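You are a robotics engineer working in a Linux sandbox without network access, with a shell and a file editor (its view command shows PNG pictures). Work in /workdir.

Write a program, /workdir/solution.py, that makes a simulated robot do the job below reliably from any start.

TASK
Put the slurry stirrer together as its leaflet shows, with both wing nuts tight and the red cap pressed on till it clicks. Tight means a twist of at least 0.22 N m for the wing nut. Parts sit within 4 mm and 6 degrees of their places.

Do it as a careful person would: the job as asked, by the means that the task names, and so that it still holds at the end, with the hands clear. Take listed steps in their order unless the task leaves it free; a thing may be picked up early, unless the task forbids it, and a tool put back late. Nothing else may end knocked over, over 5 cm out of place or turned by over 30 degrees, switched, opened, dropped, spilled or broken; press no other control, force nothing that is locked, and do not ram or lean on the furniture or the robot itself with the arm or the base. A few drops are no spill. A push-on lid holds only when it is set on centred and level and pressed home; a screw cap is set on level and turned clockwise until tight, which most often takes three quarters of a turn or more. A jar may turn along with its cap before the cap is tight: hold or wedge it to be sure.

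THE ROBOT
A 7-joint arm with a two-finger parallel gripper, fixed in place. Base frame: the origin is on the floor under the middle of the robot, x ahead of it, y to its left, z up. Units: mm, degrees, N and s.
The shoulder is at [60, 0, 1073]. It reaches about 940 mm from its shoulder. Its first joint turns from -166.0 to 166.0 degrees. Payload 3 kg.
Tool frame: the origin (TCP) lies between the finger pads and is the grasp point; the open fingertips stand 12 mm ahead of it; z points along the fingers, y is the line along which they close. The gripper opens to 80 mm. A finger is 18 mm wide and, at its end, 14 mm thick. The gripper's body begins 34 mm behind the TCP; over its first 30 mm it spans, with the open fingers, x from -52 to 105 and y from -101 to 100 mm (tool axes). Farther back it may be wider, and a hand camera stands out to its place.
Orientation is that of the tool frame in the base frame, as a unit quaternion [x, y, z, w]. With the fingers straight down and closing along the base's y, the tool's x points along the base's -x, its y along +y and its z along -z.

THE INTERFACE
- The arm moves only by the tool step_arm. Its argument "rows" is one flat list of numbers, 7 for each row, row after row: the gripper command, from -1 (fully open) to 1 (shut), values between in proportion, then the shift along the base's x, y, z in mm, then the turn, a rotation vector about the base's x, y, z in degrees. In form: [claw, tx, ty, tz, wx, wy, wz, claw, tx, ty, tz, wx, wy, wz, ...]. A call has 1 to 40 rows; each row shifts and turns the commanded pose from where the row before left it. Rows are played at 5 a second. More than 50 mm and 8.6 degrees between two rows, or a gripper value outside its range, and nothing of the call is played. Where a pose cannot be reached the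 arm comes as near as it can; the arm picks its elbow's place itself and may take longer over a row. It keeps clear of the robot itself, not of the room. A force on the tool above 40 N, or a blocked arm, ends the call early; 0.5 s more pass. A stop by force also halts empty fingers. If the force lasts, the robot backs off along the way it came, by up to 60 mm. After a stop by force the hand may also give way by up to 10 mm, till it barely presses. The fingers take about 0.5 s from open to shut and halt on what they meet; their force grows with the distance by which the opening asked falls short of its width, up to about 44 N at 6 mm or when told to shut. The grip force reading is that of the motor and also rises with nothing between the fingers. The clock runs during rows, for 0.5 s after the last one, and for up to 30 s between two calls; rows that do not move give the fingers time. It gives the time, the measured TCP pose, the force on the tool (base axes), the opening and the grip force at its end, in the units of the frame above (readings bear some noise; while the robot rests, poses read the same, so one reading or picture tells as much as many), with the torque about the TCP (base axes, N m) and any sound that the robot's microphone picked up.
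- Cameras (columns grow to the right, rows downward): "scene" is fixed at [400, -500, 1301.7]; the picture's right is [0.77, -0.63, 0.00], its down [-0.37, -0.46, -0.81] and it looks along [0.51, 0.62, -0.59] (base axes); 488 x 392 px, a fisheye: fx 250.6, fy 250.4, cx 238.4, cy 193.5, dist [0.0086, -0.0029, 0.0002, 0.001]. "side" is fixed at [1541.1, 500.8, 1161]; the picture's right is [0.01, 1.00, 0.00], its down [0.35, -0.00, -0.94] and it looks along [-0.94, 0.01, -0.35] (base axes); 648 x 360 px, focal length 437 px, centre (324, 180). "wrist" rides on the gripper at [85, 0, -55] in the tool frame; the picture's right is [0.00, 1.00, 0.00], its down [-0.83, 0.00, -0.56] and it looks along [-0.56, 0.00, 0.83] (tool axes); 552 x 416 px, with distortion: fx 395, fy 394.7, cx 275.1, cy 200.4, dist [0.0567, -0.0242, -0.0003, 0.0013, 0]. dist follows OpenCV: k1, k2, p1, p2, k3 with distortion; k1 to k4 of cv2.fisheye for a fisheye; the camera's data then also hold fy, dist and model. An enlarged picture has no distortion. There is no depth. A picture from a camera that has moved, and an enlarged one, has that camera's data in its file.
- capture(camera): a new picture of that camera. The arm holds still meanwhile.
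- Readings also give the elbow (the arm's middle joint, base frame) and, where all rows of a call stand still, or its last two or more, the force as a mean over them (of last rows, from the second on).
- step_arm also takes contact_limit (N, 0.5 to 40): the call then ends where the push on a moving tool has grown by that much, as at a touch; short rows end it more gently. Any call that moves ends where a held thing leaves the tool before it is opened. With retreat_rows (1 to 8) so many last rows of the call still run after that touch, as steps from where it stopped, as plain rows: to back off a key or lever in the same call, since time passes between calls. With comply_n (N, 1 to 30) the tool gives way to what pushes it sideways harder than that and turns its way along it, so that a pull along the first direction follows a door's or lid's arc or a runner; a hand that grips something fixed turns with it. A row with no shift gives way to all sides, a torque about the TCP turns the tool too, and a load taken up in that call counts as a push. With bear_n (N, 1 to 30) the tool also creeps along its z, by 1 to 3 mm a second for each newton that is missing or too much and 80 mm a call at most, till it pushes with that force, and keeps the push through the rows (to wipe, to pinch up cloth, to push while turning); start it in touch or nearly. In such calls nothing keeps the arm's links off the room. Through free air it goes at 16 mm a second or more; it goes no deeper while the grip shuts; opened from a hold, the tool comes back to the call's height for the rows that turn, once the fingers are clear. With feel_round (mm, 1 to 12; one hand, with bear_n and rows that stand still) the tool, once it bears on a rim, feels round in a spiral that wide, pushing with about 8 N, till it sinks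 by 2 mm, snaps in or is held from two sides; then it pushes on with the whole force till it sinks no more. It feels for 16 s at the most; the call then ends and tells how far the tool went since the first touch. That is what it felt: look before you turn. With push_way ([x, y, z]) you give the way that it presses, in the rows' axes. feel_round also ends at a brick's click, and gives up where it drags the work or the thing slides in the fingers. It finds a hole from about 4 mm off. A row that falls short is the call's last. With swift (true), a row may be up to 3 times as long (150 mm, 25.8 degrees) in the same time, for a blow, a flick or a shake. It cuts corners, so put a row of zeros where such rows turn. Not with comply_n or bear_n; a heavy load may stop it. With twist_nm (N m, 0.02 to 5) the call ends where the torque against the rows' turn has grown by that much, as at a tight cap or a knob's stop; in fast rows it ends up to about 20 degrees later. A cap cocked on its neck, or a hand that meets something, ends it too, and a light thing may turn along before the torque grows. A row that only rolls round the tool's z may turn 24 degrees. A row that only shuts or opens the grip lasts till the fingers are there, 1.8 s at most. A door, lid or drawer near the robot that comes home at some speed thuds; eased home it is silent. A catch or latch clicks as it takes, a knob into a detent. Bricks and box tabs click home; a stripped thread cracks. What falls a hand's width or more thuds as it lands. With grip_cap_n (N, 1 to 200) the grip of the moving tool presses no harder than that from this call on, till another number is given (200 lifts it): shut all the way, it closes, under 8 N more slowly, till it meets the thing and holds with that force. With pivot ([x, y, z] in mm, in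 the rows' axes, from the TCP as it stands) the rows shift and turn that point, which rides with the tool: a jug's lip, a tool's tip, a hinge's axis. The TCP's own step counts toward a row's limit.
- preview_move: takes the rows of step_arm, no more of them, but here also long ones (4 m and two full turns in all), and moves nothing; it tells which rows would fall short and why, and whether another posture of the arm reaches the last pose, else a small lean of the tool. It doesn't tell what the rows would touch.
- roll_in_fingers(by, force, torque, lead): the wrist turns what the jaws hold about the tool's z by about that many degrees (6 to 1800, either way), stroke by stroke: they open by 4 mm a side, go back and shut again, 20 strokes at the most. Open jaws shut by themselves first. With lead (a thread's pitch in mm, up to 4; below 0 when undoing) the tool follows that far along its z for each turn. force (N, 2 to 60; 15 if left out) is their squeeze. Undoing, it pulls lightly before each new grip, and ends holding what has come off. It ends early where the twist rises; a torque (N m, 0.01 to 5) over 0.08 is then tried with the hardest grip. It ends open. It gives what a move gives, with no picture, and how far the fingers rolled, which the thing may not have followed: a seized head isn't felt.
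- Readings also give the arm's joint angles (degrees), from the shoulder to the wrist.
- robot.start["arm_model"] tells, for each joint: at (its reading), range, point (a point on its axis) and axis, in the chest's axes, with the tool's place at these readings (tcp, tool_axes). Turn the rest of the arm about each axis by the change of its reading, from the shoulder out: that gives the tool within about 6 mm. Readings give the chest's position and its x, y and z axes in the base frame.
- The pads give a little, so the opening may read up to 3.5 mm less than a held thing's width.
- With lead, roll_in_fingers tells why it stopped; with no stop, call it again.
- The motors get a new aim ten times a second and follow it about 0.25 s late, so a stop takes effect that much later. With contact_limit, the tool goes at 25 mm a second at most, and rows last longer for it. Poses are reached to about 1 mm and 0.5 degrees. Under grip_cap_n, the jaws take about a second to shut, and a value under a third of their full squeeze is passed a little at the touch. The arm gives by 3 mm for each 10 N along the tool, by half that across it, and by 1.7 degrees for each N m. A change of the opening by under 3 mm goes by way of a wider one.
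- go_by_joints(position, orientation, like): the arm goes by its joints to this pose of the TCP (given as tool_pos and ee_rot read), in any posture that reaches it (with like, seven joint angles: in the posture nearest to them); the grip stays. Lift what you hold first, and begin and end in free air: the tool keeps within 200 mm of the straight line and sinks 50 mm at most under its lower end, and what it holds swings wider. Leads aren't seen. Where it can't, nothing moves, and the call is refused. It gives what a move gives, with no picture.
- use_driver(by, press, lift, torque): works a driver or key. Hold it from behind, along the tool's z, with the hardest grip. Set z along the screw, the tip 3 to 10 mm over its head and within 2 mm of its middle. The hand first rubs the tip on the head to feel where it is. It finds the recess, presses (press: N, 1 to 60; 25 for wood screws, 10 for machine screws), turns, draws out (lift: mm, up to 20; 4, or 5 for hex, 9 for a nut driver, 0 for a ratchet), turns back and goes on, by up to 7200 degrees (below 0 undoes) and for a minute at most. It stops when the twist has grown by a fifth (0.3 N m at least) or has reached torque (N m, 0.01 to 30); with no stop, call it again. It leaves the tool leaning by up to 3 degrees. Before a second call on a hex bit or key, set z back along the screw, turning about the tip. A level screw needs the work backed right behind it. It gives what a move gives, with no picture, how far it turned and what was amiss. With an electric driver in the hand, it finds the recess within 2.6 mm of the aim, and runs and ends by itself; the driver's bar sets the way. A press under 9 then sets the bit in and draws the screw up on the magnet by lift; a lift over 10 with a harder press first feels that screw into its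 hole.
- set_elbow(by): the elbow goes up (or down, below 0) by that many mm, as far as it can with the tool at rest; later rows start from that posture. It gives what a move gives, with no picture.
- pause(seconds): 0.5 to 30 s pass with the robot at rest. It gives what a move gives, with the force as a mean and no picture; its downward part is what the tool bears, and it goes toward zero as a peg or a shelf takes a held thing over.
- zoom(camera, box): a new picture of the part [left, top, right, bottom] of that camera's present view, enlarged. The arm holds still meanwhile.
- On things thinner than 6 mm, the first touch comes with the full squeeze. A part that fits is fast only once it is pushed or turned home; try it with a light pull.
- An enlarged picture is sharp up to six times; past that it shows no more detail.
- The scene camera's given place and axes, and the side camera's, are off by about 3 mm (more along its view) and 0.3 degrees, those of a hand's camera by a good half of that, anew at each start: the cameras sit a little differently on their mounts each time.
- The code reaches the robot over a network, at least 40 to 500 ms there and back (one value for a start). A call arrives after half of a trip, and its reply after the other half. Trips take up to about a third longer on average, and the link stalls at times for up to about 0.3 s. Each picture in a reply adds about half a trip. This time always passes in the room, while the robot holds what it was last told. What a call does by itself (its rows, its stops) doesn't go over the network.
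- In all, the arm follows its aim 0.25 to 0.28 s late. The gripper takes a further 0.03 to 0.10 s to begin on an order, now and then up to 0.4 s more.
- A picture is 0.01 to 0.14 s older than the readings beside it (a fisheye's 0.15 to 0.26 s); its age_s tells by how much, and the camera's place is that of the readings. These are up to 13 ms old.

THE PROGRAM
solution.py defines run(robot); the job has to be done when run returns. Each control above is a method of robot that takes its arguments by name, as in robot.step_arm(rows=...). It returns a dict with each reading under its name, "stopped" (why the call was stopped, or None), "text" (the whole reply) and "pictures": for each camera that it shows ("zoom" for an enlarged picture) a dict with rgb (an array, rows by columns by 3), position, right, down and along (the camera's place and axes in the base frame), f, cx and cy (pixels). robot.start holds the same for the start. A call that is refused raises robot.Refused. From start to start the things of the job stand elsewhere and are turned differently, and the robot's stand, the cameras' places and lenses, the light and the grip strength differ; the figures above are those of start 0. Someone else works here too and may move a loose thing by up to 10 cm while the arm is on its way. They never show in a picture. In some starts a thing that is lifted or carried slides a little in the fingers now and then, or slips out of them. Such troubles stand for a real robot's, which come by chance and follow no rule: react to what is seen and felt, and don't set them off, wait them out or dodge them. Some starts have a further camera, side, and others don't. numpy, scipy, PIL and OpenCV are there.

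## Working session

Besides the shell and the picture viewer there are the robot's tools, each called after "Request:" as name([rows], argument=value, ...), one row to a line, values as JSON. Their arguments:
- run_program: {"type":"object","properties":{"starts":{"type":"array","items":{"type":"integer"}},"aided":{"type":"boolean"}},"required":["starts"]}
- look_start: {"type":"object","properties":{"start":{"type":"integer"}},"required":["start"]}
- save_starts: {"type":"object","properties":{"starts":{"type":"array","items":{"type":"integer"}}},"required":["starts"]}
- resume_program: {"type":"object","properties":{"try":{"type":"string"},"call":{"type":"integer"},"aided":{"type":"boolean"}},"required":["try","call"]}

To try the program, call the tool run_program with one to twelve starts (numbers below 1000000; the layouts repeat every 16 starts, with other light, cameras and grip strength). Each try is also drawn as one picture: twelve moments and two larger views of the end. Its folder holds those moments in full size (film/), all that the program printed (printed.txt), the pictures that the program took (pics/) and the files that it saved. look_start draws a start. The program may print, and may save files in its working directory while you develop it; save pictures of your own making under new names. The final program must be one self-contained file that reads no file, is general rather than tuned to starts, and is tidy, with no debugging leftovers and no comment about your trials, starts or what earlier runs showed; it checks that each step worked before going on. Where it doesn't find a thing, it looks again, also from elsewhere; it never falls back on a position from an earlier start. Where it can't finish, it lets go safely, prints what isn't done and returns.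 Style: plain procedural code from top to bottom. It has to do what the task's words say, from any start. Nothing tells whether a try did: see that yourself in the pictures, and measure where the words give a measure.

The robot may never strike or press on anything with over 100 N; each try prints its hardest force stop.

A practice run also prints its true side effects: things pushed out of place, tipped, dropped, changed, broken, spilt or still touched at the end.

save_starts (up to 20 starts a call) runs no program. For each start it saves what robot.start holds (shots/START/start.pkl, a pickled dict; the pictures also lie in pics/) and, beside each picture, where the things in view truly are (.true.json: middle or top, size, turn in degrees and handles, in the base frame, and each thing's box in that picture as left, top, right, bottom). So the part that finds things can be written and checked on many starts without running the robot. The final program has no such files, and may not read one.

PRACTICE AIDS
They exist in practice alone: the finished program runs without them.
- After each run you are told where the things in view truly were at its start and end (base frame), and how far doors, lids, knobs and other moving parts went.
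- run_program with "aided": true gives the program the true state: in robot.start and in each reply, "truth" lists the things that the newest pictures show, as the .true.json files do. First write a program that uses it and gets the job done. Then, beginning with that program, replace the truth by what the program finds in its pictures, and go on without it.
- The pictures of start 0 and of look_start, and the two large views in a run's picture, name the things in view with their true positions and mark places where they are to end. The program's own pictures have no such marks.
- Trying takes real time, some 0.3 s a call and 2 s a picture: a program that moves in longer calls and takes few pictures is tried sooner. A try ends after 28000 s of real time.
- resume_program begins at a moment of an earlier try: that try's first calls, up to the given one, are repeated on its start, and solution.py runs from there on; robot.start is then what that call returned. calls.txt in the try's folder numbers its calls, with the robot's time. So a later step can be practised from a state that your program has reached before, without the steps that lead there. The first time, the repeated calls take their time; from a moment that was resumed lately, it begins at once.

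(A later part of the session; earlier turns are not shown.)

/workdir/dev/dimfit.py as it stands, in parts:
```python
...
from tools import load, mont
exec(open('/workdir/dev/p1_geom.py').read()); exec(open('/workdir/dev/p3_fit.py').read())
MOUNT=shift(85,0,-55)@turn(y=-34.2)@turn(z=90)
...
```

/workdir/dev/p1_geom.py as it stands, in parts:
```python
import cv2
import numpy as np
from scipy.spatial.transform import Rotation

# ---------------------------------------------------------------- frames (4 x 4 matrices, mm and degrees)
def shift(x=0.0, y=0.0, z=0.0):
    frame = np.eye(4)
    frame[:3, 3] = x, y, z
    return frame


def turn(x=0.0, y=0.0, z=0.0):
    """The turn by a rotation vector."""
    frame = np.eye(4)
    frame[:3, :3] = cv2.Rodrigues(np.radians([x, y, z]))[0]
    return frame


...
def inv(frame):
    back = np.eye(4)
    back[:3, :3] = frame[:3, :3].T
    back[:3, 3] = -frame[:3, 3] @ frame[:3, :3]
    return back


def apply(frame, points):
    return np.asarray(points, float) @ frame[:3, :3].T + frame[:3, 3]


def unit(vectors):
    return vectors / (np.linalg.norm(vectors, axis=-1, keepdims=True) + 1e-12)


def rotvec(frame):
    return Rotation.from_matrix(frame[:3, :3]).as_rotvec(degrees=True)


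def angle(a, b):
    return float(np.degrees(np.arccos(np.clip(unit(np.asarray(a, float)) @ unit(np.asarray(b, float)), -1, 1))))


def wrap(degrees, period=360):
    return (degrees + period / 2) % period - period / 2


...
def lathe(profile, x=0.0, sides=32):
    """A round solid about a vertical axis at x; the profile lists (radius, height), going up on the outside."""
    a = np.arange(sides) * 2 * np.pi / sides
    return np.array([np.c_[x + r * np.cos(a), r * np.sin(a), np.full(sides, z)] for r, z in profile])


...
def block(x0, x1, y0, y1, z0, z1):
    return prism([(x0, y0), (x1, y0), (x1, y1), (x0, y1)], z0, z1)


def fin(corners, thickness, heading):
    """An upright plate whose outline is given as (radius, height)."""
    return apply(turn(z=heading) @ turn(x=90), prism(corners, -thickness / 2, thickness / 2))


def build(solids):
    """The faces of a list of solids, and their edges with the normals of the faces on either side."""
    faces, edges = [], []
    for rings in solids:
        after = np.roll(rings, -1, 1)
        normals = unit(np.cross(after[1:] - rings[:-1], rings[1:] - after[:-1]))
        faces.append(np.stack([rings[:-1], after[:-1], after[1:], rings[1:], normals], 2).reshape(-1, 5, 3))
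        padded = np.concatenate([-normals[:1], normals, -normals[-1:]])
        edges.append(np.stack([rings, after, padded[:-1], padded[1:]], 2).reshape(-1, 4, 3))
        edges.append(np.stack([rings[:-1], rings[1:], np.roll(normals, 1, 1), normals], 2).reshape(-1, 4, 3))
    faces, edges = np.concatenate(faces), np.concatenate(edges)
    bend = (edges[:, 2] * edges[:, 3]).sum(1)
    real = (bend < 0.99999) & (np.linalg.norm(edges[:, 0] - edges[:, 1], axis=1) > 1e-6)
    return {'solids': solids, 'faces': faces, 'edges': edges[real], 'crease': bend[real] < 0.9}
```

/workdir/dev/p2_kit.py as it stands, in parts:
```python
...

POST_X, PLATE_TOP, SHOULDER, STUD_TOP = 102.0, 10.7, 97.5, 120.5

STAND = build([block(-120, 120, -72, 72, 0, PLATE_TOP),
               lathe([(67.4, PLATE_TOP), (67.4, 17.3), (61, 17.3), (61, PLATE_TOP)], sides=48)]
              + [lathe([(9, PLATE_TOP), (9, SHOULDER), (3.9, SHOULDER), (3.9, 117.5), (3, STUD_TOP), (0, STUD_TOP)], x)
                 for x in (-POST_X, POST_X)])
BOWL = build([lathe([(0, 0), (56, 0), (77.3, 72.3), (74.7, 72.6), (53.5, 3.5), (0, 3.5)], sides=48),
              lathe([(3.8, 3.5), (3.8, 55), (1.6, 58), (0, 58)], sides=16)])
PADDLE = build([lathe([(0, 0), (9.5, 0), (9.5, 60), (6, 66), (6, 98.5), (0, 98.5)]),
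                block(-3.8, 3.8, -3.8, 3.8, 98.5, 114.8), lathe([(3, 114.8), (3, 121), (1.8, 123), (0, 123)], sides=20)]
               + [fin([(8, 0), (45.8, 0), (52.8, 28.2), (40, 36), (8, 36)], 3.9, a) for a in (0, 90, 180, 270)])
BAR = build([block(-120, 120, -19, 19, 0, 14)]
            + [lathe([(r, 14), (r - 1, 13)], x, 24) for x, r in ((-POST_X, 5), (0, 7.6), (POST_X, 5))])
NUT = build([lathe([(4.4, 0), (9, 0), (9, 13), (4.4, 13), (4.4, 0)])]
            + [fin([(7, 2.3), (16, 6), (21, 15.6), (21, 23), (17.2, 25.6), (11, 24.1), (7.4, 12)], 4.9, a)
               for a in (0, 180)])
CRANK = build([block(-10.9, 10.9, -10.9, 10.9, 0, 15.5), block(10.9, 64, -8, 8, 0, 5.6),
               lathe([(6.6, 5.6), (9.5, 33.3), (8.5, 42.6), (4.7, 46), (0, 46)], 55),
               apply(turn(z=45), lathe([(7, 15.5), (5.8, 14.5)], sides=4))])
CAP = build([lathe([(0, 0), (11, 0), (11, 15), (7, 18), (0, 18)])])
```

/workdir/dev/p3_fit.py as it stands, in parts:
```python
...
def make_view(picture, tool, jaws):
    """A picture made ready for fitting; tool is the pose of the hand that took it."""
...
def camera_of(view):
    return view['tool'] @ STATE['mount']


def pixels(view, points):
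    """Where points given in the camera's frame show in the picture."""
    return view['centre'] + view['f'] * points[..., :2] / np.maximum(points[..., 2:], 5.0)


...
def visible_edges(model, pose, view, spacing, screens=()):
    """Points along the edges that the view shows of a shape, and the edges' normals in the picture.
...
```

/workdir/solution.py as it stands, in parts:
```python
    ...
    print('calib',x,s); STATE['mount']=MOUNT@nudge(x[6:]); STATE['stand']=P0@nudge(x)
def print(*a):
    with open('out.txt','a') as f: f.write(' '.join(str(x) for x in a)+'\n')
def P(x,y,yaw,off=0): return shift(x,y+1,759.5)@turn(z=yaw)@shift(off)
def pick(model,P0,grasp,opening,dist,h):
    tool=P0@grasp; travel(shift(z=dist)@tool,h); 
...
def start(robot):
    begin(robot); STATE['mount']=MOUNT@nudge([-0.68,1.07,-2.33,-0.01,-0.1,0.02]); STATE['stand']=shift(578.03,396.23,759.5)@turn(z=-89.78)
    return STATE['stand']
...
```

View /workdir/v/starts_wrist.png

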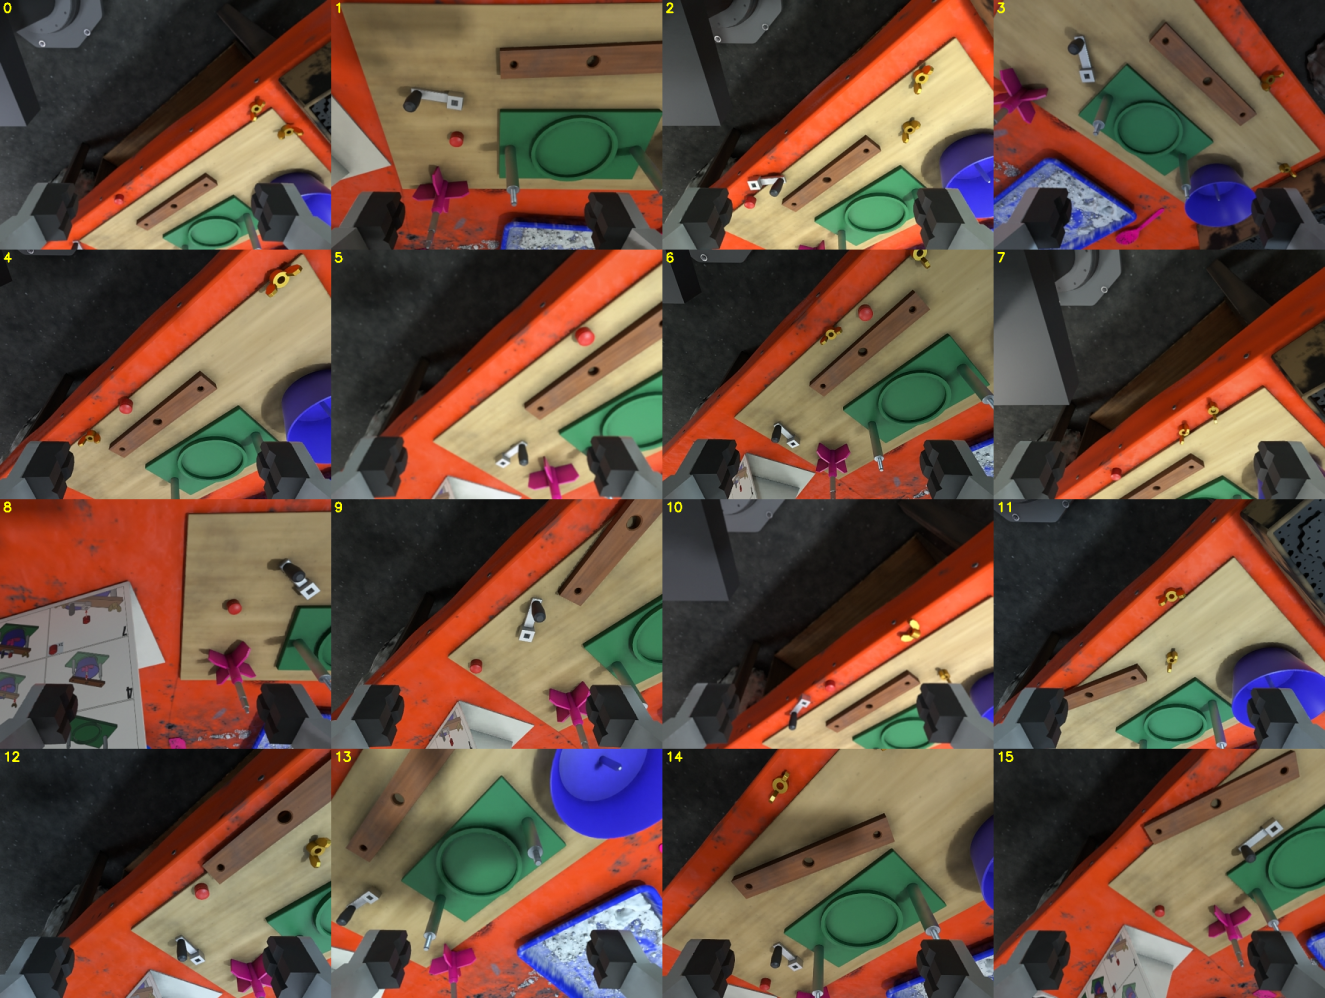

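```bash
cd /workdir && cat > dev/p4_arm.py <<'E'


# ---------------------------------------------------------------- the hand's shape, and the room it needs

DOWN = turn(y=180)
MOUNT = shift(85, 0, -55) @ turn(y=-34.2) @ turn(z=90)
PALM = np.concatenate([surface([block(-22, 22, -101, 101, -60, -34), block(-28, 28, -101, 101, -100, -60),
                                block(-53, -22, -17, 17, -86, -47), block(22, 110, -14, 14, -100, -49)], 6),
                       surface([lathe([(0, -270), (55, -270), (55, -100), (0, -100)], sides=24)], 12)])
KNUCKLE = surface([lathe([(0, -65), (45, -48), (65, 0), (45, 48), (0, 65)], sides=16)], 15)
CELL, CELLS, MARGINS = 2.0, 1200, (2, 5, 9, 15, 25)


@functools.cache
def fingers(width):
    solids = [block(-9, 9, 0, 14, -6, 12), fin([(7, -6), (12, -34), (27, -34), (27, -22), (16, -6)], 22, 90)]
    solids = [apply(shift(y=width / 2), solid) for solid in solids]
    return build(solids + [apply(turn(z=180), solid) for solid in solids], 4)


def knuckle(tool):
    """Where the arm's sixth joint is for a pose of the hand."""
    axis = tool[:3, 2]
    wrist = tool[:3, 3] - 207 * axis
    reach = wrist - SHOULDER
    return wrist - 88 * unit(reach - axis * (reach @ axis))


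def body(tool):
    return np.concatenate([apply(tool, PALM), KNUCKLE + knuckle(tool)])


def cells(points):
    return tuple(np.clip(points[:, :2] / CELL + CELLS / 2, 0, CELLS - 1).astype(int).T)


def relief(points, margins=MARGINS):
    """Height maps over the given points, grown by each of the margins."""
    heights = np.zeros((CELLS, CELLS), np.float32)
    np.maximum.at(heights, cells(points), points[:, 2])
    discs = [cv2.getStructuringElement(cv2.MORPH_ELLIPSE, (2 * round(m / CELL) + 1,) * 2) for m in margins]
    return [(margin, cv2.dilate(heights, disc) + margin) for margin, disc in zip(margins, discs)]


def clearance(points, maps):
    """The widest margin by which all the points stay over a relief; 0 if they touch it."""
    where = cells(points)
    return max((margin for margin, heights in maps if (points[:, 2] > heights[where]).all()), default=0)


def obstacles(without=None):
    """The relief of all that stands on the table."""
    known = [apply(pose, KIT[name]['model']['points']) for name, pose in STATE['poses'].items() if name != without]
    return relief(np.concatenate([STATE['clutter'], *known]))


def attitude(tool):
    """The hand's lean (about x and y) and its heading, counted so that the last joint needn't pass its stop."""
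    lean = unit(np.cross([0, 0, -1], tool[:3, 2])) * angle([0, 0, -1], tool[:3, 2])
    middle = bearing(tool[:3, 3] - SHOULDER) + 45
    return np.array([lean[0], lean[1], middle + wrap(bearing(-(turn(*-lean) @ tool)[:3, 0]) - middle)])


def strain(tool):
    """From 0 for an easy pose to 1 and more at the ends of the arm's reach."""
    stretch = np.linalg.norm(knuckle(tool) - SHOULDER)
    roll = abs(attitude(tool)[2] - bearing(tool[:3, 3] - SHOULDER) - 45)
    return max(0, (stretch - 660) / 58, (300 - stretch) / 70, (roll - 115) / 40) ** 2


# ---------------------------------------------------------------- moving and looking


def note(reply):
    """Keeps a reply's readings. The hand's pose is corrected by what the camera's pose last told of it."""
    reading = shift(*reply['tool_pos'])
    reading[:3, :3] = Rotation.from_quat(reply['ee_rot']).as_matrix()
    tool = turn(*STATE['bias'][3:]) @ reading
    tool[:3, 3] = reading[:3, 3] + STATE['bias'][:3]
    STATE.update(reply=reply, tool=tool)
    return reply


def difference(goal, pose):
    return np.r_[goal[:3, 3] - pose[:3, 3], rotvec(goal @ inv(pose))]


def play(steps, **limits):
    """Plays steps (shift and turn) with the present grip; gives the last reply."""
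    for first in range(0, len(steps), 40):
        rows = [float(number) for step in steps[first:first + 40] for number in (STATE['claw'], *step)]
        if note(STATE['robot'].step_arm(rows=rows, **limits))['stopped']:
            break
    return STATE['reply']


def between(start, goal, stride=45, swing=8):
    """Poses from start to goal, at most stride mm and swing degrees apart."""
    first, change = attitude(start), attitude(goal) - attitude(start)
    way = goal[:3, 3] - start[:3, 3]
    count = 1 + int(max(np.linalg.norm(way) / stride, (np.linalg.norm(change[:2]) + abs(change[2])) / swing))
    return [shift(*(start[:3, 3] + way * s)) @ turn(*(first + change * s)[:2]) @ turn(z=first[2] + change[2] * s) @ DOWN
            for s in np.linspace(0, 1, count + 1)]


def steps_through(poses, stride=45, swing=8):
    path = [pose for start, goal in zip(poses, poses[1:]) for pose in between(start, goal, stride, swing)[1:]]
    return [difference(after, before) for before, after in zip(poses[:1] + path, path)]


def move(*goals):
    """Goes through free air by way of the given poses."""
    if play(steps_through([STATE['tool'], *goals]) + [STILL])['stopped']:
        raise Trouble('a move was cut short: ' + STATE['reply']['stopped'])


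def settle(goal, within=0.4):
    """Comes to a pose as exactly as the arm can."""
    for _ in range(4):
        if np.abs(difference(goal, STATE['tool'])).max() < within:
            break
        move(goal)


def route(start, goal, maps, load=None):
    """Poses that lead up, across and down again, no higher than needed; load holds a carried part's points."""
    near = np.concatenate([fingers(80)['points'], fingers(20)['points']] + ([] if load is None else [load[::7]]))
    for height in max(start[2, 3], goal[2, 3]) + np.arange(0, 400, 15):
        ends = [shift(z=height - pose[2, 3]) @ pose for pose in (start, goal)]
        if all(clearance(np.concatenate([body(pose), apply(pose, near)]), maps[-2:-1])
               for pose in between(*ends, stride=20)[1:-1]):
            break
    return [*ends, goal]


def travel(goal):
    held = STATE['held']
    load = held and apply(STATE['grip'], KIT[held]['model']['points'])
    move(*route(STATE['tool'], goal, obstacles(), load))


def jaws(width=None):
    """Opens the jaws to a width, or shuts them."""
    STATE['claw'] = 1.0 if width is None else 1 - min(width, 80) / 40
    return play([STILL])['grip_width']


def look(points=None, margin=10):
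    """A view from the hand's camera, enlarged round the given points if there are any."""
    lens = STATE['robot'].start['pictures']['wrist']
    size = np.array(lens['rgb'].shape[1::-1])
    low, high = np.zeros(2), size
    if points is not None:
        seen = apply(inv(STATE['tool'] @ STATE['mount']), points)
        places = np.clip(seen[:, :2] / np.maximum(seen[:, 2:], 10) * lens['f'] + [lens['cx'], lens['cy']], 0, size)
        span = np.ptp(places, axis=0) + 2 * margin * lens['f'] / max(seen[:, 2].mean(), 30)
        half = size / 2 * np.clip((span / size).max(), 1 / 6, 1)
        middle = np.clip((places.min(0) + places.max(0)) / 2, half, size - half)
        low, high = middle - half, middle + half
    picture = STATE['robot'].zoom(camera='wrist', box=[round(edge) for edge in (*low, *high)])['pictures']['zoom']
    camera = shift(*picture['position'])
    camera[:3, :3] = Rotation.from_matrix(np.c_[picture['right'], picture['down'], picture['along']]).as_matrix()
    STATE['bias'] += difference(camera @ inv(MOUNT), STATE['tool'])
    return make_view(picture, STATE['tool'] if not note(STATE['reply']) else STATE['tool'], STATE['reply']['grip_width'])


def viewpoint(target, distance, sight=(0, 0, -1), lowest=0):
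    """A free and easy pose whose camera faces the target from that distance, as nearly along sight as may be."""
    maps, now, options = obstacles(), attitude(STATE['tool']), []
    for heading in range(0, 360, 15):
        for pitch in (50, 34, 22, 10, 0, -12, -22):
            tool = turn(z=heading) @ DOWN @ turn(y=pitch)
            camera = tool @ MOUNT
            tool = shift(*(target - camera[:3, 2] * distance - camera[:3, 3])) @ tool
            cost = angle(camera[:3, 2], sight) + 40 * strain(tool) + 0.05 * abs(attitude(tool)[2] - now[2])
            options.append((cost + 0.2 * abs(pitch), tool))
    for _, tool in sorted(options, key=lambda option: option[0]):
        points = np.concatenate([body(tool), apply(tool, fingers(80)['points'])])
        if strain(tool) < 0.8 and points[:, 2].min() > lowest and clearance(points, maps[-1:]):
            return tool
    return None
E
python3 - <<'E'
s=open('/workdir/dev/p4_arm.py').read()
s=s.replace("""    return make_view(picture, STATE['tool'] if not note(STATE['reply']) else STATE['tool'], STATE['reply']['grip_width'])""","""    width = note(STATE['reply'])['grip_width']
    return make_view(picture, STATE['tool'], width)""")
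open('/workdir/dev/p4_arm.py','w').write(s)
s=open('/workdir/dev/p1_geom.py').read()
s=s.replace("""import cv2
import numpy as np
from scipy.spatial.transform import Rotation
""","""import functools

import cv2
import numpy as np
from scipy.spatial.transform import Rotation

STATE = {}
STILL = np.zeros(6)
SHOULDER = np.array([60.0, 0.0, 1073.0])


class Trouble(Exception):
    \"\"\"A step went wrong and has to be begun again.\"\"\"

""")
s=s.replace("""def wrap(""","""def bearing(vector):
    return float(np.degrees(np.arctan2(vector[1], vector[0])))


def wrap(""")
s=s.replace("""def build(solids):
    \"\"\"The faces of a list of solids, and their edges with the normals of the faces on either side.\"\"\"""","""def surface(solids, spacing):
    \"\"\"Points all over the solids, no more than spacing apart.\"\"\"
    def between_rows(a, b):
        return np.linspace(a, b, 2 + int(np.linalg.norm(b - a, axis=-1).max() / spacing))
    points = [between_rows(ring, np.roll(ring, -1, 0)).reshape(-1, 3)
              for rings in solids for low, high in zip(rings, rings[1:]) for ring in between_rows(low, high)]
    points = np.concatenate(points)
    return points[np.sort(np.unique(np.round(points / (0.6 * spacing)), axis=0, return_index=True)[1])]


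def build(solids, spacing=2):
    \"\"\"A shape: the solids' surface points and faces, and their edges with the normals of the faces on either side.\"\"\"""")
s=s.replace("return {'solids': solids, 'faces'","return {'points': surface(solids, spacing), 'faces'")
open('/workdir/dev/p1_geom.py','w').write(s)
s=open('/workdir/dev/p2_kit.py').read()
s=s.replace("SHOULDER","POST_TOP")
open('/workdir/dev/p2_kit.py','w').write(s)
E
cp runs/011_start8/solution.py dev/old_experiment.py
cat > dev/c1.py <<'E'

import pickle, json
KIT={'stand':{'model':STAND},'bowl':{'model':BOWL},'paddle':{'model':PADDLE},'bar':{'model':BAR},'nut':{'model':NUT},'crank':{'model':CRANK},'cap':{'model':CAP}}
NAMES={'stirrer stand':'stand','small stirrer bowl':'bowl','stirrer paddle':'paddle','bridge bar':'bar','wing nut':'nut','crank':'crank','shaft cap':'cap'}
LOG=[]
def run(robot):
    STATE.update(robot=robot,mount=MOUNT,bias=np.zeros(6),claw=-1.0,held=None,poses={},clutter=np.zeros((0,3)))
    note(robot.start)
    seen={}
    def keep(truth):
        for t in truth or []: seen[(t['name'],round(t['centre'][0]/15),round(t['centre'][1]/15))]=t
    keep(robot.start['truth'])
    zoom=robot.zoom
    class R:
        def __getattr__(s,n): return getattr(robot,n)
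        def zoom(s,**k):
            r=zoom(**k); keep(r.get('truth')); p=r['pictures']['zoom']
            LOG.append(dict(tag=STATE['tag'],png=cv2.imencode('.png',p['rgb'])[1],pic={a:b for a,b in p.items() if a!='rgb'},jaws=STATE['reply']['grip_width'],J=STATE['reply']['joint angles'],truth=r.get('truth'))); return r
    STATE['robot']=R()
    move(shift(z=1090-STATE['tool'][2,3])@STATE['tool'])
    if not any(k[0]=='stirrer stand' for k in seen):
        STATE['tag']=('first',); look()
    t=[t for t in seen.values() if t['name']=='stirrer stand'][0]
    S=shift(*t['centre'][:2],759)@turn(z=t['yaw'])
    STATE['poses']['stand']=S
    for k,x in enumerate((0,-280,280)):
        tool=viewpoint(apply(S,[x,-60,0]),450,lowest=759+300)
        print('station',x,attitude(tool),tool[:3,3],strain(tool))
        for j,dy in enumerate((-35,35)):
            travel(tool@shift(y=dy)); print(difference(tool@shift(y=dy),STATE['tool']).round(1),STATE['reply']['joint angles'])
            STATE['tag']=('wide',k,j); v=look()
            for t in list(seen.values()):
                n=NAMES.get(t['name'])
                if n is None or n=='stand': continue
                q=apply(inv(S),t['centre'])
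                if np.argmin(np.abs(q[0]-np.array([0,-280,280])))!=k: continue
                STATE['tag']=('part',k,j,n,t); look(np.array([t['centre']])+np.random.uniform(-8,8,3),0.5*np.linalg.norm(t['size'])+15)
    STATE['clutter']=np.concatenate([apply(S,surface([block(-615,-345,-255,165,0,90)],5)),apply(S@shift(571,41)@turn(z=18),surface([block(-210,210,-97,97,0,260)],5))]+[apply(shift(*t['centre']),surface([block(-77,77,-77,77,0,t['size'][2]/2)],5)) for t in seen.values() if t['name'] in NAMES and NAMES[t['name']] in('bowl','paddle')])
    az=bearing(S[:3,3]-SHOULDER)
    for k,(b,z,d) in enumerate([(-80,30,300),(0,52,260),(80,30,300),(170,20,280),(30,0,210),(-30,20,210)]):
        sight=apply(turn(z=az+b)@turn(y=-z),[0,0,-1])
        tool=viewpoint(apply(S,[0,0,50]),d,sight)
        if tool is None: print('none'); continue
        travel(tool); print('cal',attitude(tool),angle((tool@MOUNT)[:3,2],sight),difference(tool,STATE['tool']).round(1),STATE['reply']['joint angles'])
        STATE['tag']=('cal',k,0); look(apply(S,STAND['points']))
        for j,x in enumerate((-102,102)):
            STATE['tag']=('cal',k,j+1); look(apply(S,[[x,0,90],[x,0,121]]),15)
    pickle.dump(dict(log=LOG,S=S,seen=list(seen.values())),open('data.pkl','wb'))
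E
cat dev/p1_geom.py dev/p2_kit.py dev/p3_fit.py dev/p4_arm.py dev/c1.py > solution.py; time python3 - <<'E'
import time
exec(open('/workdir/solution.py').read())
for n,k in KIT.items(): print(n,len(k['model']['points']))
print(len(PALM),len(KNUCKLE),len(fingers(80)['points']))
S=shift(448,653,759)@turn(z=-45)
STATE.update(mount=MOUNT,held=None,poses={'stand':S},clutter=np.zeros((0,3)),tool=shift(228,403,1090)@DOWN)
t=time.time(); m=obstacles(); print(time.time()-t)
for x in (0,-280,280):
    t=time.time(); tool=viewpoint(apply(S,[x,-60,0]),450,lowest=1059); print(time.time()-t,attitude(tool),tool[:3,3],strain(tool),(tool@MOUNT)[:3,2])
    t=time.time(); r=route(STATE['tool'],tool,m); print(time.time()-t,len(steps_through([STATE['tool']]+r)))
E
```

```text
stand 41778
bowl 23947
paddle 8384
bar 10516
nut 1496
crank 2503
cap 782
4660 370 901
0.10095405578613281
0.1162724494934082 [ -8.79984753 -32.84147809 165.        ] [ 368.7314523   620.44541501 1115.86879516] 0 [-3.37171035e-03  9.03447066e-04 -9.99993908e-01]
0.008339643478393555 27
0.09550738334655762 [ 24.04163056 -24.04163056 225.        ] [ 180.61337545  781.59317291 1115.86879516] 0 [-0.00246826 -0.00246826 -0.99999391]
0.0064008235931396484 35
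0.09629583358764648 [ 24.04163056  24.04163056 -45.        ] [ 630.53381081  385.61337545 1115.86879516] 0.05123479653494782 [ 0.00246826 -0.00246826 -0.99999391]
0.004035234451293945 12
real	0m1.183s
user	0m0.983s
sys	0m0.201s
```

Request:
run_program(starts=[1,5,8,12], aided=true)

```text
start 1: the program ran to its end; ended at 52 s after 51 calls; force stops 0; side effects: none; picture: runs/012_start1/film.png
truly, at the start (base frame, mm): small stirrer bowl middle [583.0, 417.0, 795.0], turned -90.0 degrees; stirrer paddle middle [675.0, -32.0, 820.0], turned 6.0 degrees; bridge bar middle [428.0, 195.0, 766.0], turned -88.0 degrees; crank middle [483.0, -16.0, 782.0], turned -100.0 degrees; wing nut middle [467.0, 524.0, 759.0], turned -4.0 degrees; wing nut middle [342.0, 238.0, 763.0], turned 73.0 degrees; shaft cap middle [561.0, 5.0, 768.0], turned 6.0 degrees; plywood work board middle [528.0, 195.0, 754.0], turned -90.0 degrees; stirrer stand middle [578.0, 195.0, 819.0], turned -90.0 degrees
truly, at the end (base frame, mm): small stirrer bowl middle [583.0, 417.0, 795.0], turned -90.0 degrees; stirrer paddle middle [675.0, -32.0, 820.0], turned 6.0 degrees; bridge bar middle [428.0, 195.0, 766.0], turned -88.0 degrees; crank middle [483.0, -16.0, 782.0], turned -100.0 degrees; wing nut middle [467.0, 524.0, 759.0], turned -4.0 degrees; wing nut middle [342.0, 238.0, 763.0], turned 73.0 degrees; shaft cap middle [561.0, 5.0, 768.0], turned 6.0 degrees; stirrer stand middle [578.0, 195.0, 819.0], turned -90.0 degrees; plywood work board middle [528.0, 195.0, 754.0], turned -90.0 degrees; pink serving spoon middle [814.0, 448.0, 757.0], turned -7.0 degrees
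station 0 [ 0. 34.  0.] [ 556.14179084  195.         1115.86879516] 0
[ 1.2  0.3  1.   0.1 -0.1  0.1] [11.3, 15.8, 3.5, 89.4, 7.7, 107.8, 15.2]
[ 0.1 -0.5 -1.   0.1 -0.  -0. ] [15.2, 20.5, 6.1, 82.7, 10.2, 108.7, 22.2]
station -280 [ 17.          29.44486373 -30.        ] [ 551.03175981  455.92910458 1115.86879516] 0.019836162008105784
[-1.1  0.3  0.5 -0.1  0.1 -0.2] [25.0, 24.7, 9.6, 80.0, 26.3, 91.4, 61.1]
[-0.3  0.6 -0.2  0.1  0.2  0.2] [28.7, 41.0, 10.7, 54.5, 24.3, 97.9, 68.5]
station 280 [ 17.          29.44486373 -30.        ] [ 551.03175981 -104.07089542 1115.86879516] 0
[ 0.4 -0.5 -0.   0.  -0.3 -0.1] [-7.7, 11.1, -12.0, 95.9, 7.9, 107.1, 9.8]
[ 0.   0.3 -0.1 -0.   0.2 -0.1] [-4.4, 14.1, -9.3, 91.8, 11.6, 106.8, 16.0]
cal [-9.92235139e-09 -9.92235139e-09 -4.50000000e+01] 8.690080215784743 [ 0.5  0.7  0.2  0.  -0.1  0.2] [15.9, 0.9, 13.1, 128.2, -0.2, 51.1, 74.3]
cal [  3.10582854 -11.59110992  15.        ] 7.189177052302435 [ 0.5 -0.1  0.2 -0.4  0.   0. ] [16.4, -8.1, 5.8, 151.8, -1.0, 24.0, 8.2]
cal [1.35538079e-08 3.63173188e-09 1.05000000e+02] 4.797192805045453 [ 0.1  0.8  0.2  0.1  0.6 -0.1] [16.1, 5.0, -4.2, 123.2, 0.3, 51.4, -93.4]
cal [-1.2246468e-15 -1.0000000e+01  1.8000000e+02] 5.783922776443235 [-0.  -0.6  0.   0.2  0.3  0.1] [16.6, 8.3, 3.4, 122.6, -6.7, 39.8, -155.2]
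cal [-4.16379912e-15 -3.40000000e+01  1.80000000e+02] 0.20000003283085813 [ 0.2  0.1 -0.7 -0.2 -0.1  0. ] [11.4, 5.1, 4.8, 141.3, -86.3, 9.2, -80.3]
cal [-12.94095226 -48.29629131 165.        ] 4.537725666190713 [ 0.8 -0.4  0.7  0.1 -0.2 -0.1] [19.3, 4.5, 11.1, 144.8, -103.7, 34.7, -41.2]

start 5: the program ran to its end; ended at 49 s after 51 calls; force stops 0; side effects: none; picture: runs/012_start5/film.png
truly, at the start (base frame, mm): small stirrer bowl middle [294.0, 813.0, 795.0], turned -45.0 degrees; stirrer paddle middle [600.0, 518.0, 820.0], turned 113.0 degrees; bridge bar middle [342.0, 547.0, 766.0], turned -43.0 degrees; crank middle [540.0, 435.0, 782.0], turned 139.0 degrees; wing nut middle [116.0, 714.0, 772.0], turned 35.0 degrees; wing nut middle [182.0, 777.0, 772.0], turned 144.0 degrees; shaft cap middle [288.0, 524.0, 768.0], turned 162.0 degrees; plywood work board middle [412.0, 617.0, 754.0], turned -45.0 degrees; stirrer stand middle [448.0, 653.0, 819.0], turned -45.0 degrees
truly, at the end (base frame, mm): small stirrer bowl middle [294.0, 813.0, 795.0], turned -45.0 degrees; stirrer paddle middle [600.0, 518.0, 820.0], turned 113.0 degrees; bridge bar middle [342.0, 547.0, 766.0], turned -43.0 degrees; crank middle [540.0, 435.0, 782.0], turned 139.0 degrees; wing nut middle [116.0, 714.0, 772.0], turned 35.0 degrees; wing nut middle [182.0, 777.0, 772.0], turned 144.0 degrees; shaft cap middle [288.0, 524.0, 768.0], turned 162.0 degrees; stirrer stand middle [448.0, 653.0, 819.0], turned -45.0 degrees; plywood work board middle [412.0, 617.0, 754.0], turned -45.0 degrees; pink serving spoon middle [437.0, 996.0, 757.0], turned 54.0 degrees
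station 0 [ -8.79984753 -32.84147809 165.        ] [ 368.7314523   620.44541501 1115.86879516] 0
[ 1.8 -2.3 -0.7  0.1 -0.4 -0.1] [69.5, 31.8, 4.4, 71.0, -36.8, 78.8, -84.0]
[ 0.5 -0.1  0.  -0.1  0.4 -0. ] [67.5, 16.6, 5.0, 93.9, -38.0, 72.1, -80.0]
station -280 [ 24.04163056 -24.04163056 225.        ] [ 180.61337545  781.59317291 1115.86879516] 0
[-0.1  0.2  0.  -0.1 -0.  -0.1] [76.2, 36.9, 16.1, 68.6, -39.7, 54.9, -120.6]
[-0.9 -1.   1.1 -0.  -0.  -0.1] [68.9, 26.9, 16.6, 84.7, -38.4, 47.0, -121.9]
station 280 [  8.79984753 -32.84147809 195.        ] [ 566.72135103  402.71187251 1115.86879516] 0
[ 1.3  1.1 -0.9 -0.1 -0.   0.2] [39.8, 5.2, 3.1, 115.3, -30.0, 32.3, -130.3]
[ 0.7 -0.2 -0.   0.1 -0.   0. ] [35.6, 0.4, 0.8, 122.3, -26.1, 27.6, -138.8]
cal [-3.63183267e-09 -1.35541841e-08 -1.50000000e+01] 5.179907332506361 [-3.2  1.6 -0.  -0.2 -0.  -0.3] [66.7, 39.1, -2.1, 71.5, 1.4, 69.4, 79.3]
cal [10.39230485 -6.         60.        ] 5.825262002805699 [ 1.9  0.1  0.  -0.  -0.1  0.1] [53.2, 22.3, 6.5, 110.0, -3.8, 36.0, 1.8]
cal [9.92235139e-09 9.92235139e-09 1.35000000e+02] 4.774518293950331 [-0.5  0.3  0.1 -0.2  0.3  0.1] [41.8, 40.7, 16.6, 70.5, -11.6, 70.2, -76.5]
cal [ 11.         -19.05255888 210.        ] 9.35736964267155 [-0.4 -1.6  0.1 -0.1 -0.  -0.2] [43.3, 34.8, 22.0, 87.2, -33.9, 44.9, -129.5]
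cal [ 17.         -29.44486373 210.        ] 0.20000003283085813 [-1.5 -0.4  1.   0.2  0.2  0.2] [51.0, 32.6, 10.9, 102.4, -58.0, 25.7, -102.3]
cal [ 25.         -43.30127019 210.        ] 4.205715878306896 [ 1.   1.  -1.1 -0.2 -0.1 -0. ] [64.3, 29.4, -2.0, 108.5, -96.3, 23.7, -60.0]

start 8: the program crashed; ended at 1 s after 2 calls; force stops 0; side effects: none; picture: runs/012_start8/film.png
truly, at the start (base frame, mm): small stirrer bowl middle [583.0, 617.0, 795.0], turned -90.0 degrees; stirrer paddle middle [626.0, 180.0, 820.0], turned -26.0 degrees; bridge bar middle [412.0, 424.0, 766.0], turned 70.0 degrees; crank middle [455.0, 257.0, 782.0], turned -132.0 degrees; wing nut middle [397.0, 697.0, 772.0], turned -93.0 degrees; wing nut middle [408.0, 652.0, 772.0], turned 4.0 degrees; shaft cap middle [505.0, 168.0, 768.0], turned -97.0 degrees; stirrer leaflet middle [619.0, -176.0, 883.0], turned -72.0 degrees
truly, at the end (base frame, mm): small stirrer bowl middle [583.0, 617.0, 795.0], turned -90.0 degrees; stirrer paddle middle [626.0, 180.0, 820.0], turned -26.0 degrees; bridge bar middle [412.0, 424.0, 766.0], turned 70.0 degrees; crank middle [455.0, 257.0, 782.0], turned -132.0 degrees; wing nut middle [397.0, 697.0, 772.0], turned -93.0 degrees; wing nut middle [408.0, 652.0, 772.0], turned 4.0 degrees; shaft cap middle [505.0, 168.0, 768.0], turned -97.0 degrees; stirrer leaflet middle [619.0, -176.0, 883.0], turned -72.0 degrees
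Traceback (most recent call last):
  File "solution.py", line 466, in run
    t=[t for t in seen.values() if t['name']=='stirrer stand'][0]
      ~~~~~~~~~~~~~~~~~~~~~~~~~~~~~~~~~~~~~~~~~~~~~~~~~~~~~~~~^^^
IndexError: list index out of range

start 12: the program ran to its end; ended at 62 s after 51 calls; force stops 0; side effects: none; picture: runs/012_start12/film.png
truly, at the start (base frame, mm): small stirrer bowl middle [259.0, 778.0, 795.0], turned -45.0 degrees; stirrer paddle middle [582.0, 483.0, 820.0], turned -25.0 degrees; bridge bar middle [260.0, 460.0, 765.0], turned -43.0 degrees; crank middle [523.0, 356.0, 782.0], turned -143.0 degrees; wing nut middle [98.0, 695.0, 772.0], turned 38.0 degrees; wing nut middle [306.0, 515.0, 772.0], turned -2.0 degrees; shaft cap middle [381.0, 367.0, 768.0], turned 58.0 degrees; plywood work board middle [377.0, 582.0, 754.0], turned -45.0 degrees; stirrer stand middle [412.0, 617.0, 819.0], turned -45.0 degrees
truly, at the end (base frame, mm): small stirrer bowl middle [259.0, 778.0, 795.0], turned -45.0 degrees; stirrer paddle middle [582.0, 483.0, 820.0], turned -25.0 degrees; bridge bar middle [260.0, 460.0, 765.0], turned -43.0 degrees; crank middle [523.0, 356.0, 782.0], turned -143.0 degrees; wing nut middle [98.0, 695.0, 772.0], turned 38.0 degrees; wing nut middle [306.0, 515.0, 772.0], turned -2.0 degrees; shaft cap middle [381.0, 367.0, 768.0], turned 58.0 degrees; stirrer stand middle [412.0, 617.0, 819.0], turned -45.0 degrees; plywood work board middle [377.0, 582.0, 754.0], turned -45.0 degrees
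station 0 [  8.79984753  32.84147809 -15.        ] [ 406.41573396  564.70177125 1115.86879516] 0.0075386134028186755
[-0.6 -0.2  1.9  0.  -0.1  0. ] [55.0, 22.8, -9.0, 82.6, 32.9, 92.7, 57.6]
[ 0.9  0.8 -0.3  0.1  0.2 -0.1] [54.0, 37.8, -6.4, 59.1, 34.3, 98.6, 63.9]
station -280 [ 17.         -29.44486373 210.        ] [ 138.55193458  753.49259644 1115.86879516] 0
[ 1.4 -2.  -0.6 -0.  -0.   0.2] [85.4, 36.4, 9.4, 66.5, -39.4, 65.4, -104.7]
[ 0.3 -0.5  0.7 -0.   0.1  0.2] [79.9, 22.4, 9.8, 88.5, -39.6, 56.6, -102.9]
station 280 [  8.79984753 -32.84147809 195.        ] [ 530.72135103  366.71187251 1115.86879516] 0
[-1.   1.8  0.1 -0.2  0.2 -0.2] [50.5, -3.0, -8.4, 125.6, -31.3, 29.6, -129.6]
[ 0.5 -0.6 -1.2  0.3 -0.2  0. ] [54.1, -8.1, -18.3, 131.2, -30.8, 27.7, -135.9]
cal [-3.63183267e-09 -1.35541841e-08 -1.50000000e+01] 4.885092217678586 [-0.6  0.7  1.3  0.1  0.2  0.1] [71.1, 29.2, -5.0, 87.9, 2.7, 63.1, 80.5]
cal [10.39230485 -6.         60.        ] 5.804276565640704 [-0.   0.5 -0.7 -0.   0.1 -0.2] [56.5, 15.1, 3.9, 120.9, -2.0, 32.1, 1.6]
cal [9.92235139e-09 9.92235139e-09 1.35000000e+02] 5.052030004080905 [-0.3  0.   0.5  0.1  0.3  0.1] [46.0, 29.3, 9.5, 88.0, -5.3, 63.0, -78.2]
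cal [  7.07106781  -7.07106781 225.        ] 4.644584360003786 [ 0.6  0.  -0.9  0.1 -0.  -0.1] [42.8, 36.9, 22.6, 81.7, -19.5, 55.3, -155.0]
cal [ 24.04163056 -24.04163056 225.        ] 0.20000003283085813 [-0.   0.2  0.4  0.2  0.2 -0. ] [53.8, 24.8, 3.7, 116.4, -57.5, 9.7, -113.9]
cal [ 25.         -43.30127019 210.        ] 4.200966437681554 [ 0.6 -0.4  0.2 -0.3 -0.   0.3] [77.7, 24.3, -14.4, 117.1, -98.9, 21.8, -51.9]
```

```bash
cd /workdir && mkdir -p data && for d in runs/012_start*; do [ -f $d/data.pkl ] && cp $d/data.pkl data/$(basename $d | sed 's/.*start//').pkl; done; ls -la data; cat > dev/off.py <<'E'
"""Offline helpers: load(n) -> data with views."""
import pickle,sys,time,os
sys.path.insert(0,'/workdir')
for f in ('p1_geom','p2_kit','p3_fit','p4_arm','p5_find','p6_plan'):
    if os.path.exists(f'/workdir/dev/{f}.py'): exec(compile(open(f'/workdir/dev/{f}.py').read(),f,'exec'))
np.set_printoptions(suppress=True,precision=2,linewidth=200)
STATE.update(mount=MOUNT,held=None,poses={},clutter=np.zeros((0,3)),bias=np.zeros(6))
def view_of(e):
    p=dict(e['pic']); p['rgb']=cv2.imdecode(e['png'],1)
    c=shift(*p['position']); c[:3,:3]=Rotation.from_matrix(np.c_[p['right'],p['down'],p['along']]).as_matrix()
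    v=make_view(p,c@inv(MOUNT),e['jaws']); v['raw']=p['rgb']; v['tag']=e['tag']; return v
def load(n): return pickle.load(open(f'/workdir/data/{n}.pkl','rb'))
def sheet(ims,cols,out,scale=1):
    ims=[cv2.resize(np.ascontiguousarray(i).astype(np.uint8),None,fx=scale,fy=scale,interpolation=cv2.INTER_AREA) for i in ims]
    h=max(i.shape[0] for i in ims); w=max(i.shape[1] for i in ims); rows=-(-len(ims)//cols)
    M=np.zeros((rows*h,cols*w,3),np.uint8)
    for k,i in enumerate(ims):
        if i.ndim==2: i=np.dstack([i]*3)
        M[k//cols*h:k//cols*h+i.shape[0],k%cols*w:k%cols*w+i.shape[1]]=i
    cv2.imwrite('/workdir/v/'+out,M[...,::-1])
def draw(v,model,pose,im=None,col=(0,255,255)):
    im=v['raw'].copy() if im is None else im
    P=inv(camera_of(v))@pose; pts,_=visible_edges(model,P,v,4)
    for u in pixels(v,apply(P,pts)): cv2.circle(im,(int(round(u[0])),int(round(u[1]))),1,col,-1)
    return im
def label(im,t): cv2.putText(im,t,(4,30),0,1.0,(255,255,0),2); return im
E
python3 - <<'E'
exec(open('/workdir/dev/off.py').read())
ims=[]
for n in (1,5,12):
    for e in load(n)['log']:
        if e['tag'][0]=='wide' and e['tag'][2]==0: ims.append(view_of(e)['raw'])
print(e['pic'])
sheet(ims,3,'wide.png',0.85)
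E
```

```text
total 28812
drwxr-xr-x 2 agent agent     4096 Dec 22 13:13 .
drwxr-xr-x 9 agent agent     4096 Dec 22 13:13 ..
-rw-r--r-- 1 agent agent  9500598 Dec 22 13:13 1.pkl
-rw-r--r-- 1 agent agent  9976932 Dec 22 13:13 12.pkl
-rw-r--r-- 1 agent agent 10011148 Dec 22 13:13 5.pkl
{'position': array([ 362.2,  587.9, 1010.8]), 'right': array([ 0.5 , -0.87, -0.  ]), 'down': array([-0.84, -0.48, -0.27]), 'along': array([ 0.24,  0.14, -0.96]), 'f': 1484.5, 'cx': -470.7, 'cy': 583.6, 'age_s': 0.026}
```

View /workdir/v/wide.png

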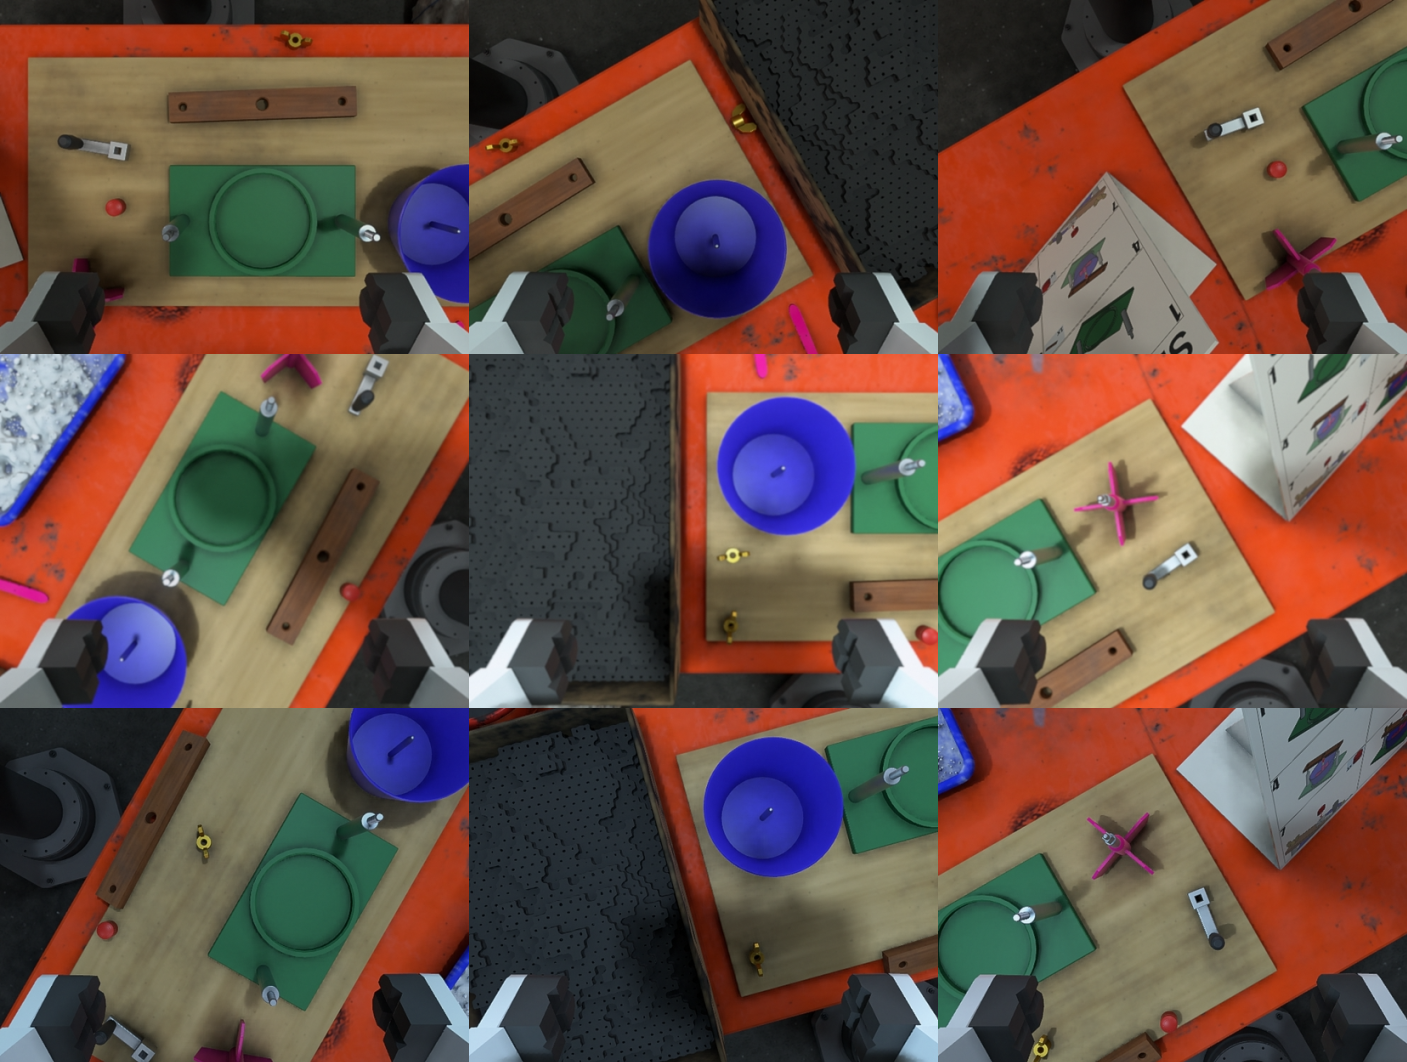

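```bash
cd /workdir && python3 - <<'E'
s=open('dev/c1.py').read()
s=s.replace("""    if not any(k[0]=='stirrer stand' for k in seen):
        STATE['tag']=('first',); look()
""","""    for az in (30,60,0):
        if any(k[0]=='stirrer stand' for k in seen): break
        STATE['tag']=('first',); move(shift(*(SHOULDER+apply(turn(z=az),[430,0,40])))@turn(z=az)@DOWN); look()
""")
s=s.replace("LOG=[]","LOG=[]\ndef print(*a):\n    with open('out.txt','a') as f: f.write(' '.join(str(x) for x in a)+'\\n')")
open('dev/c1.py','w').write(s)
E
cat dev/p1_geom.py dev/p2_kit.py dev/p3_fit.py dev/p4_arm.py dev/c1.py > solution.py
```

```text
(no output)
```

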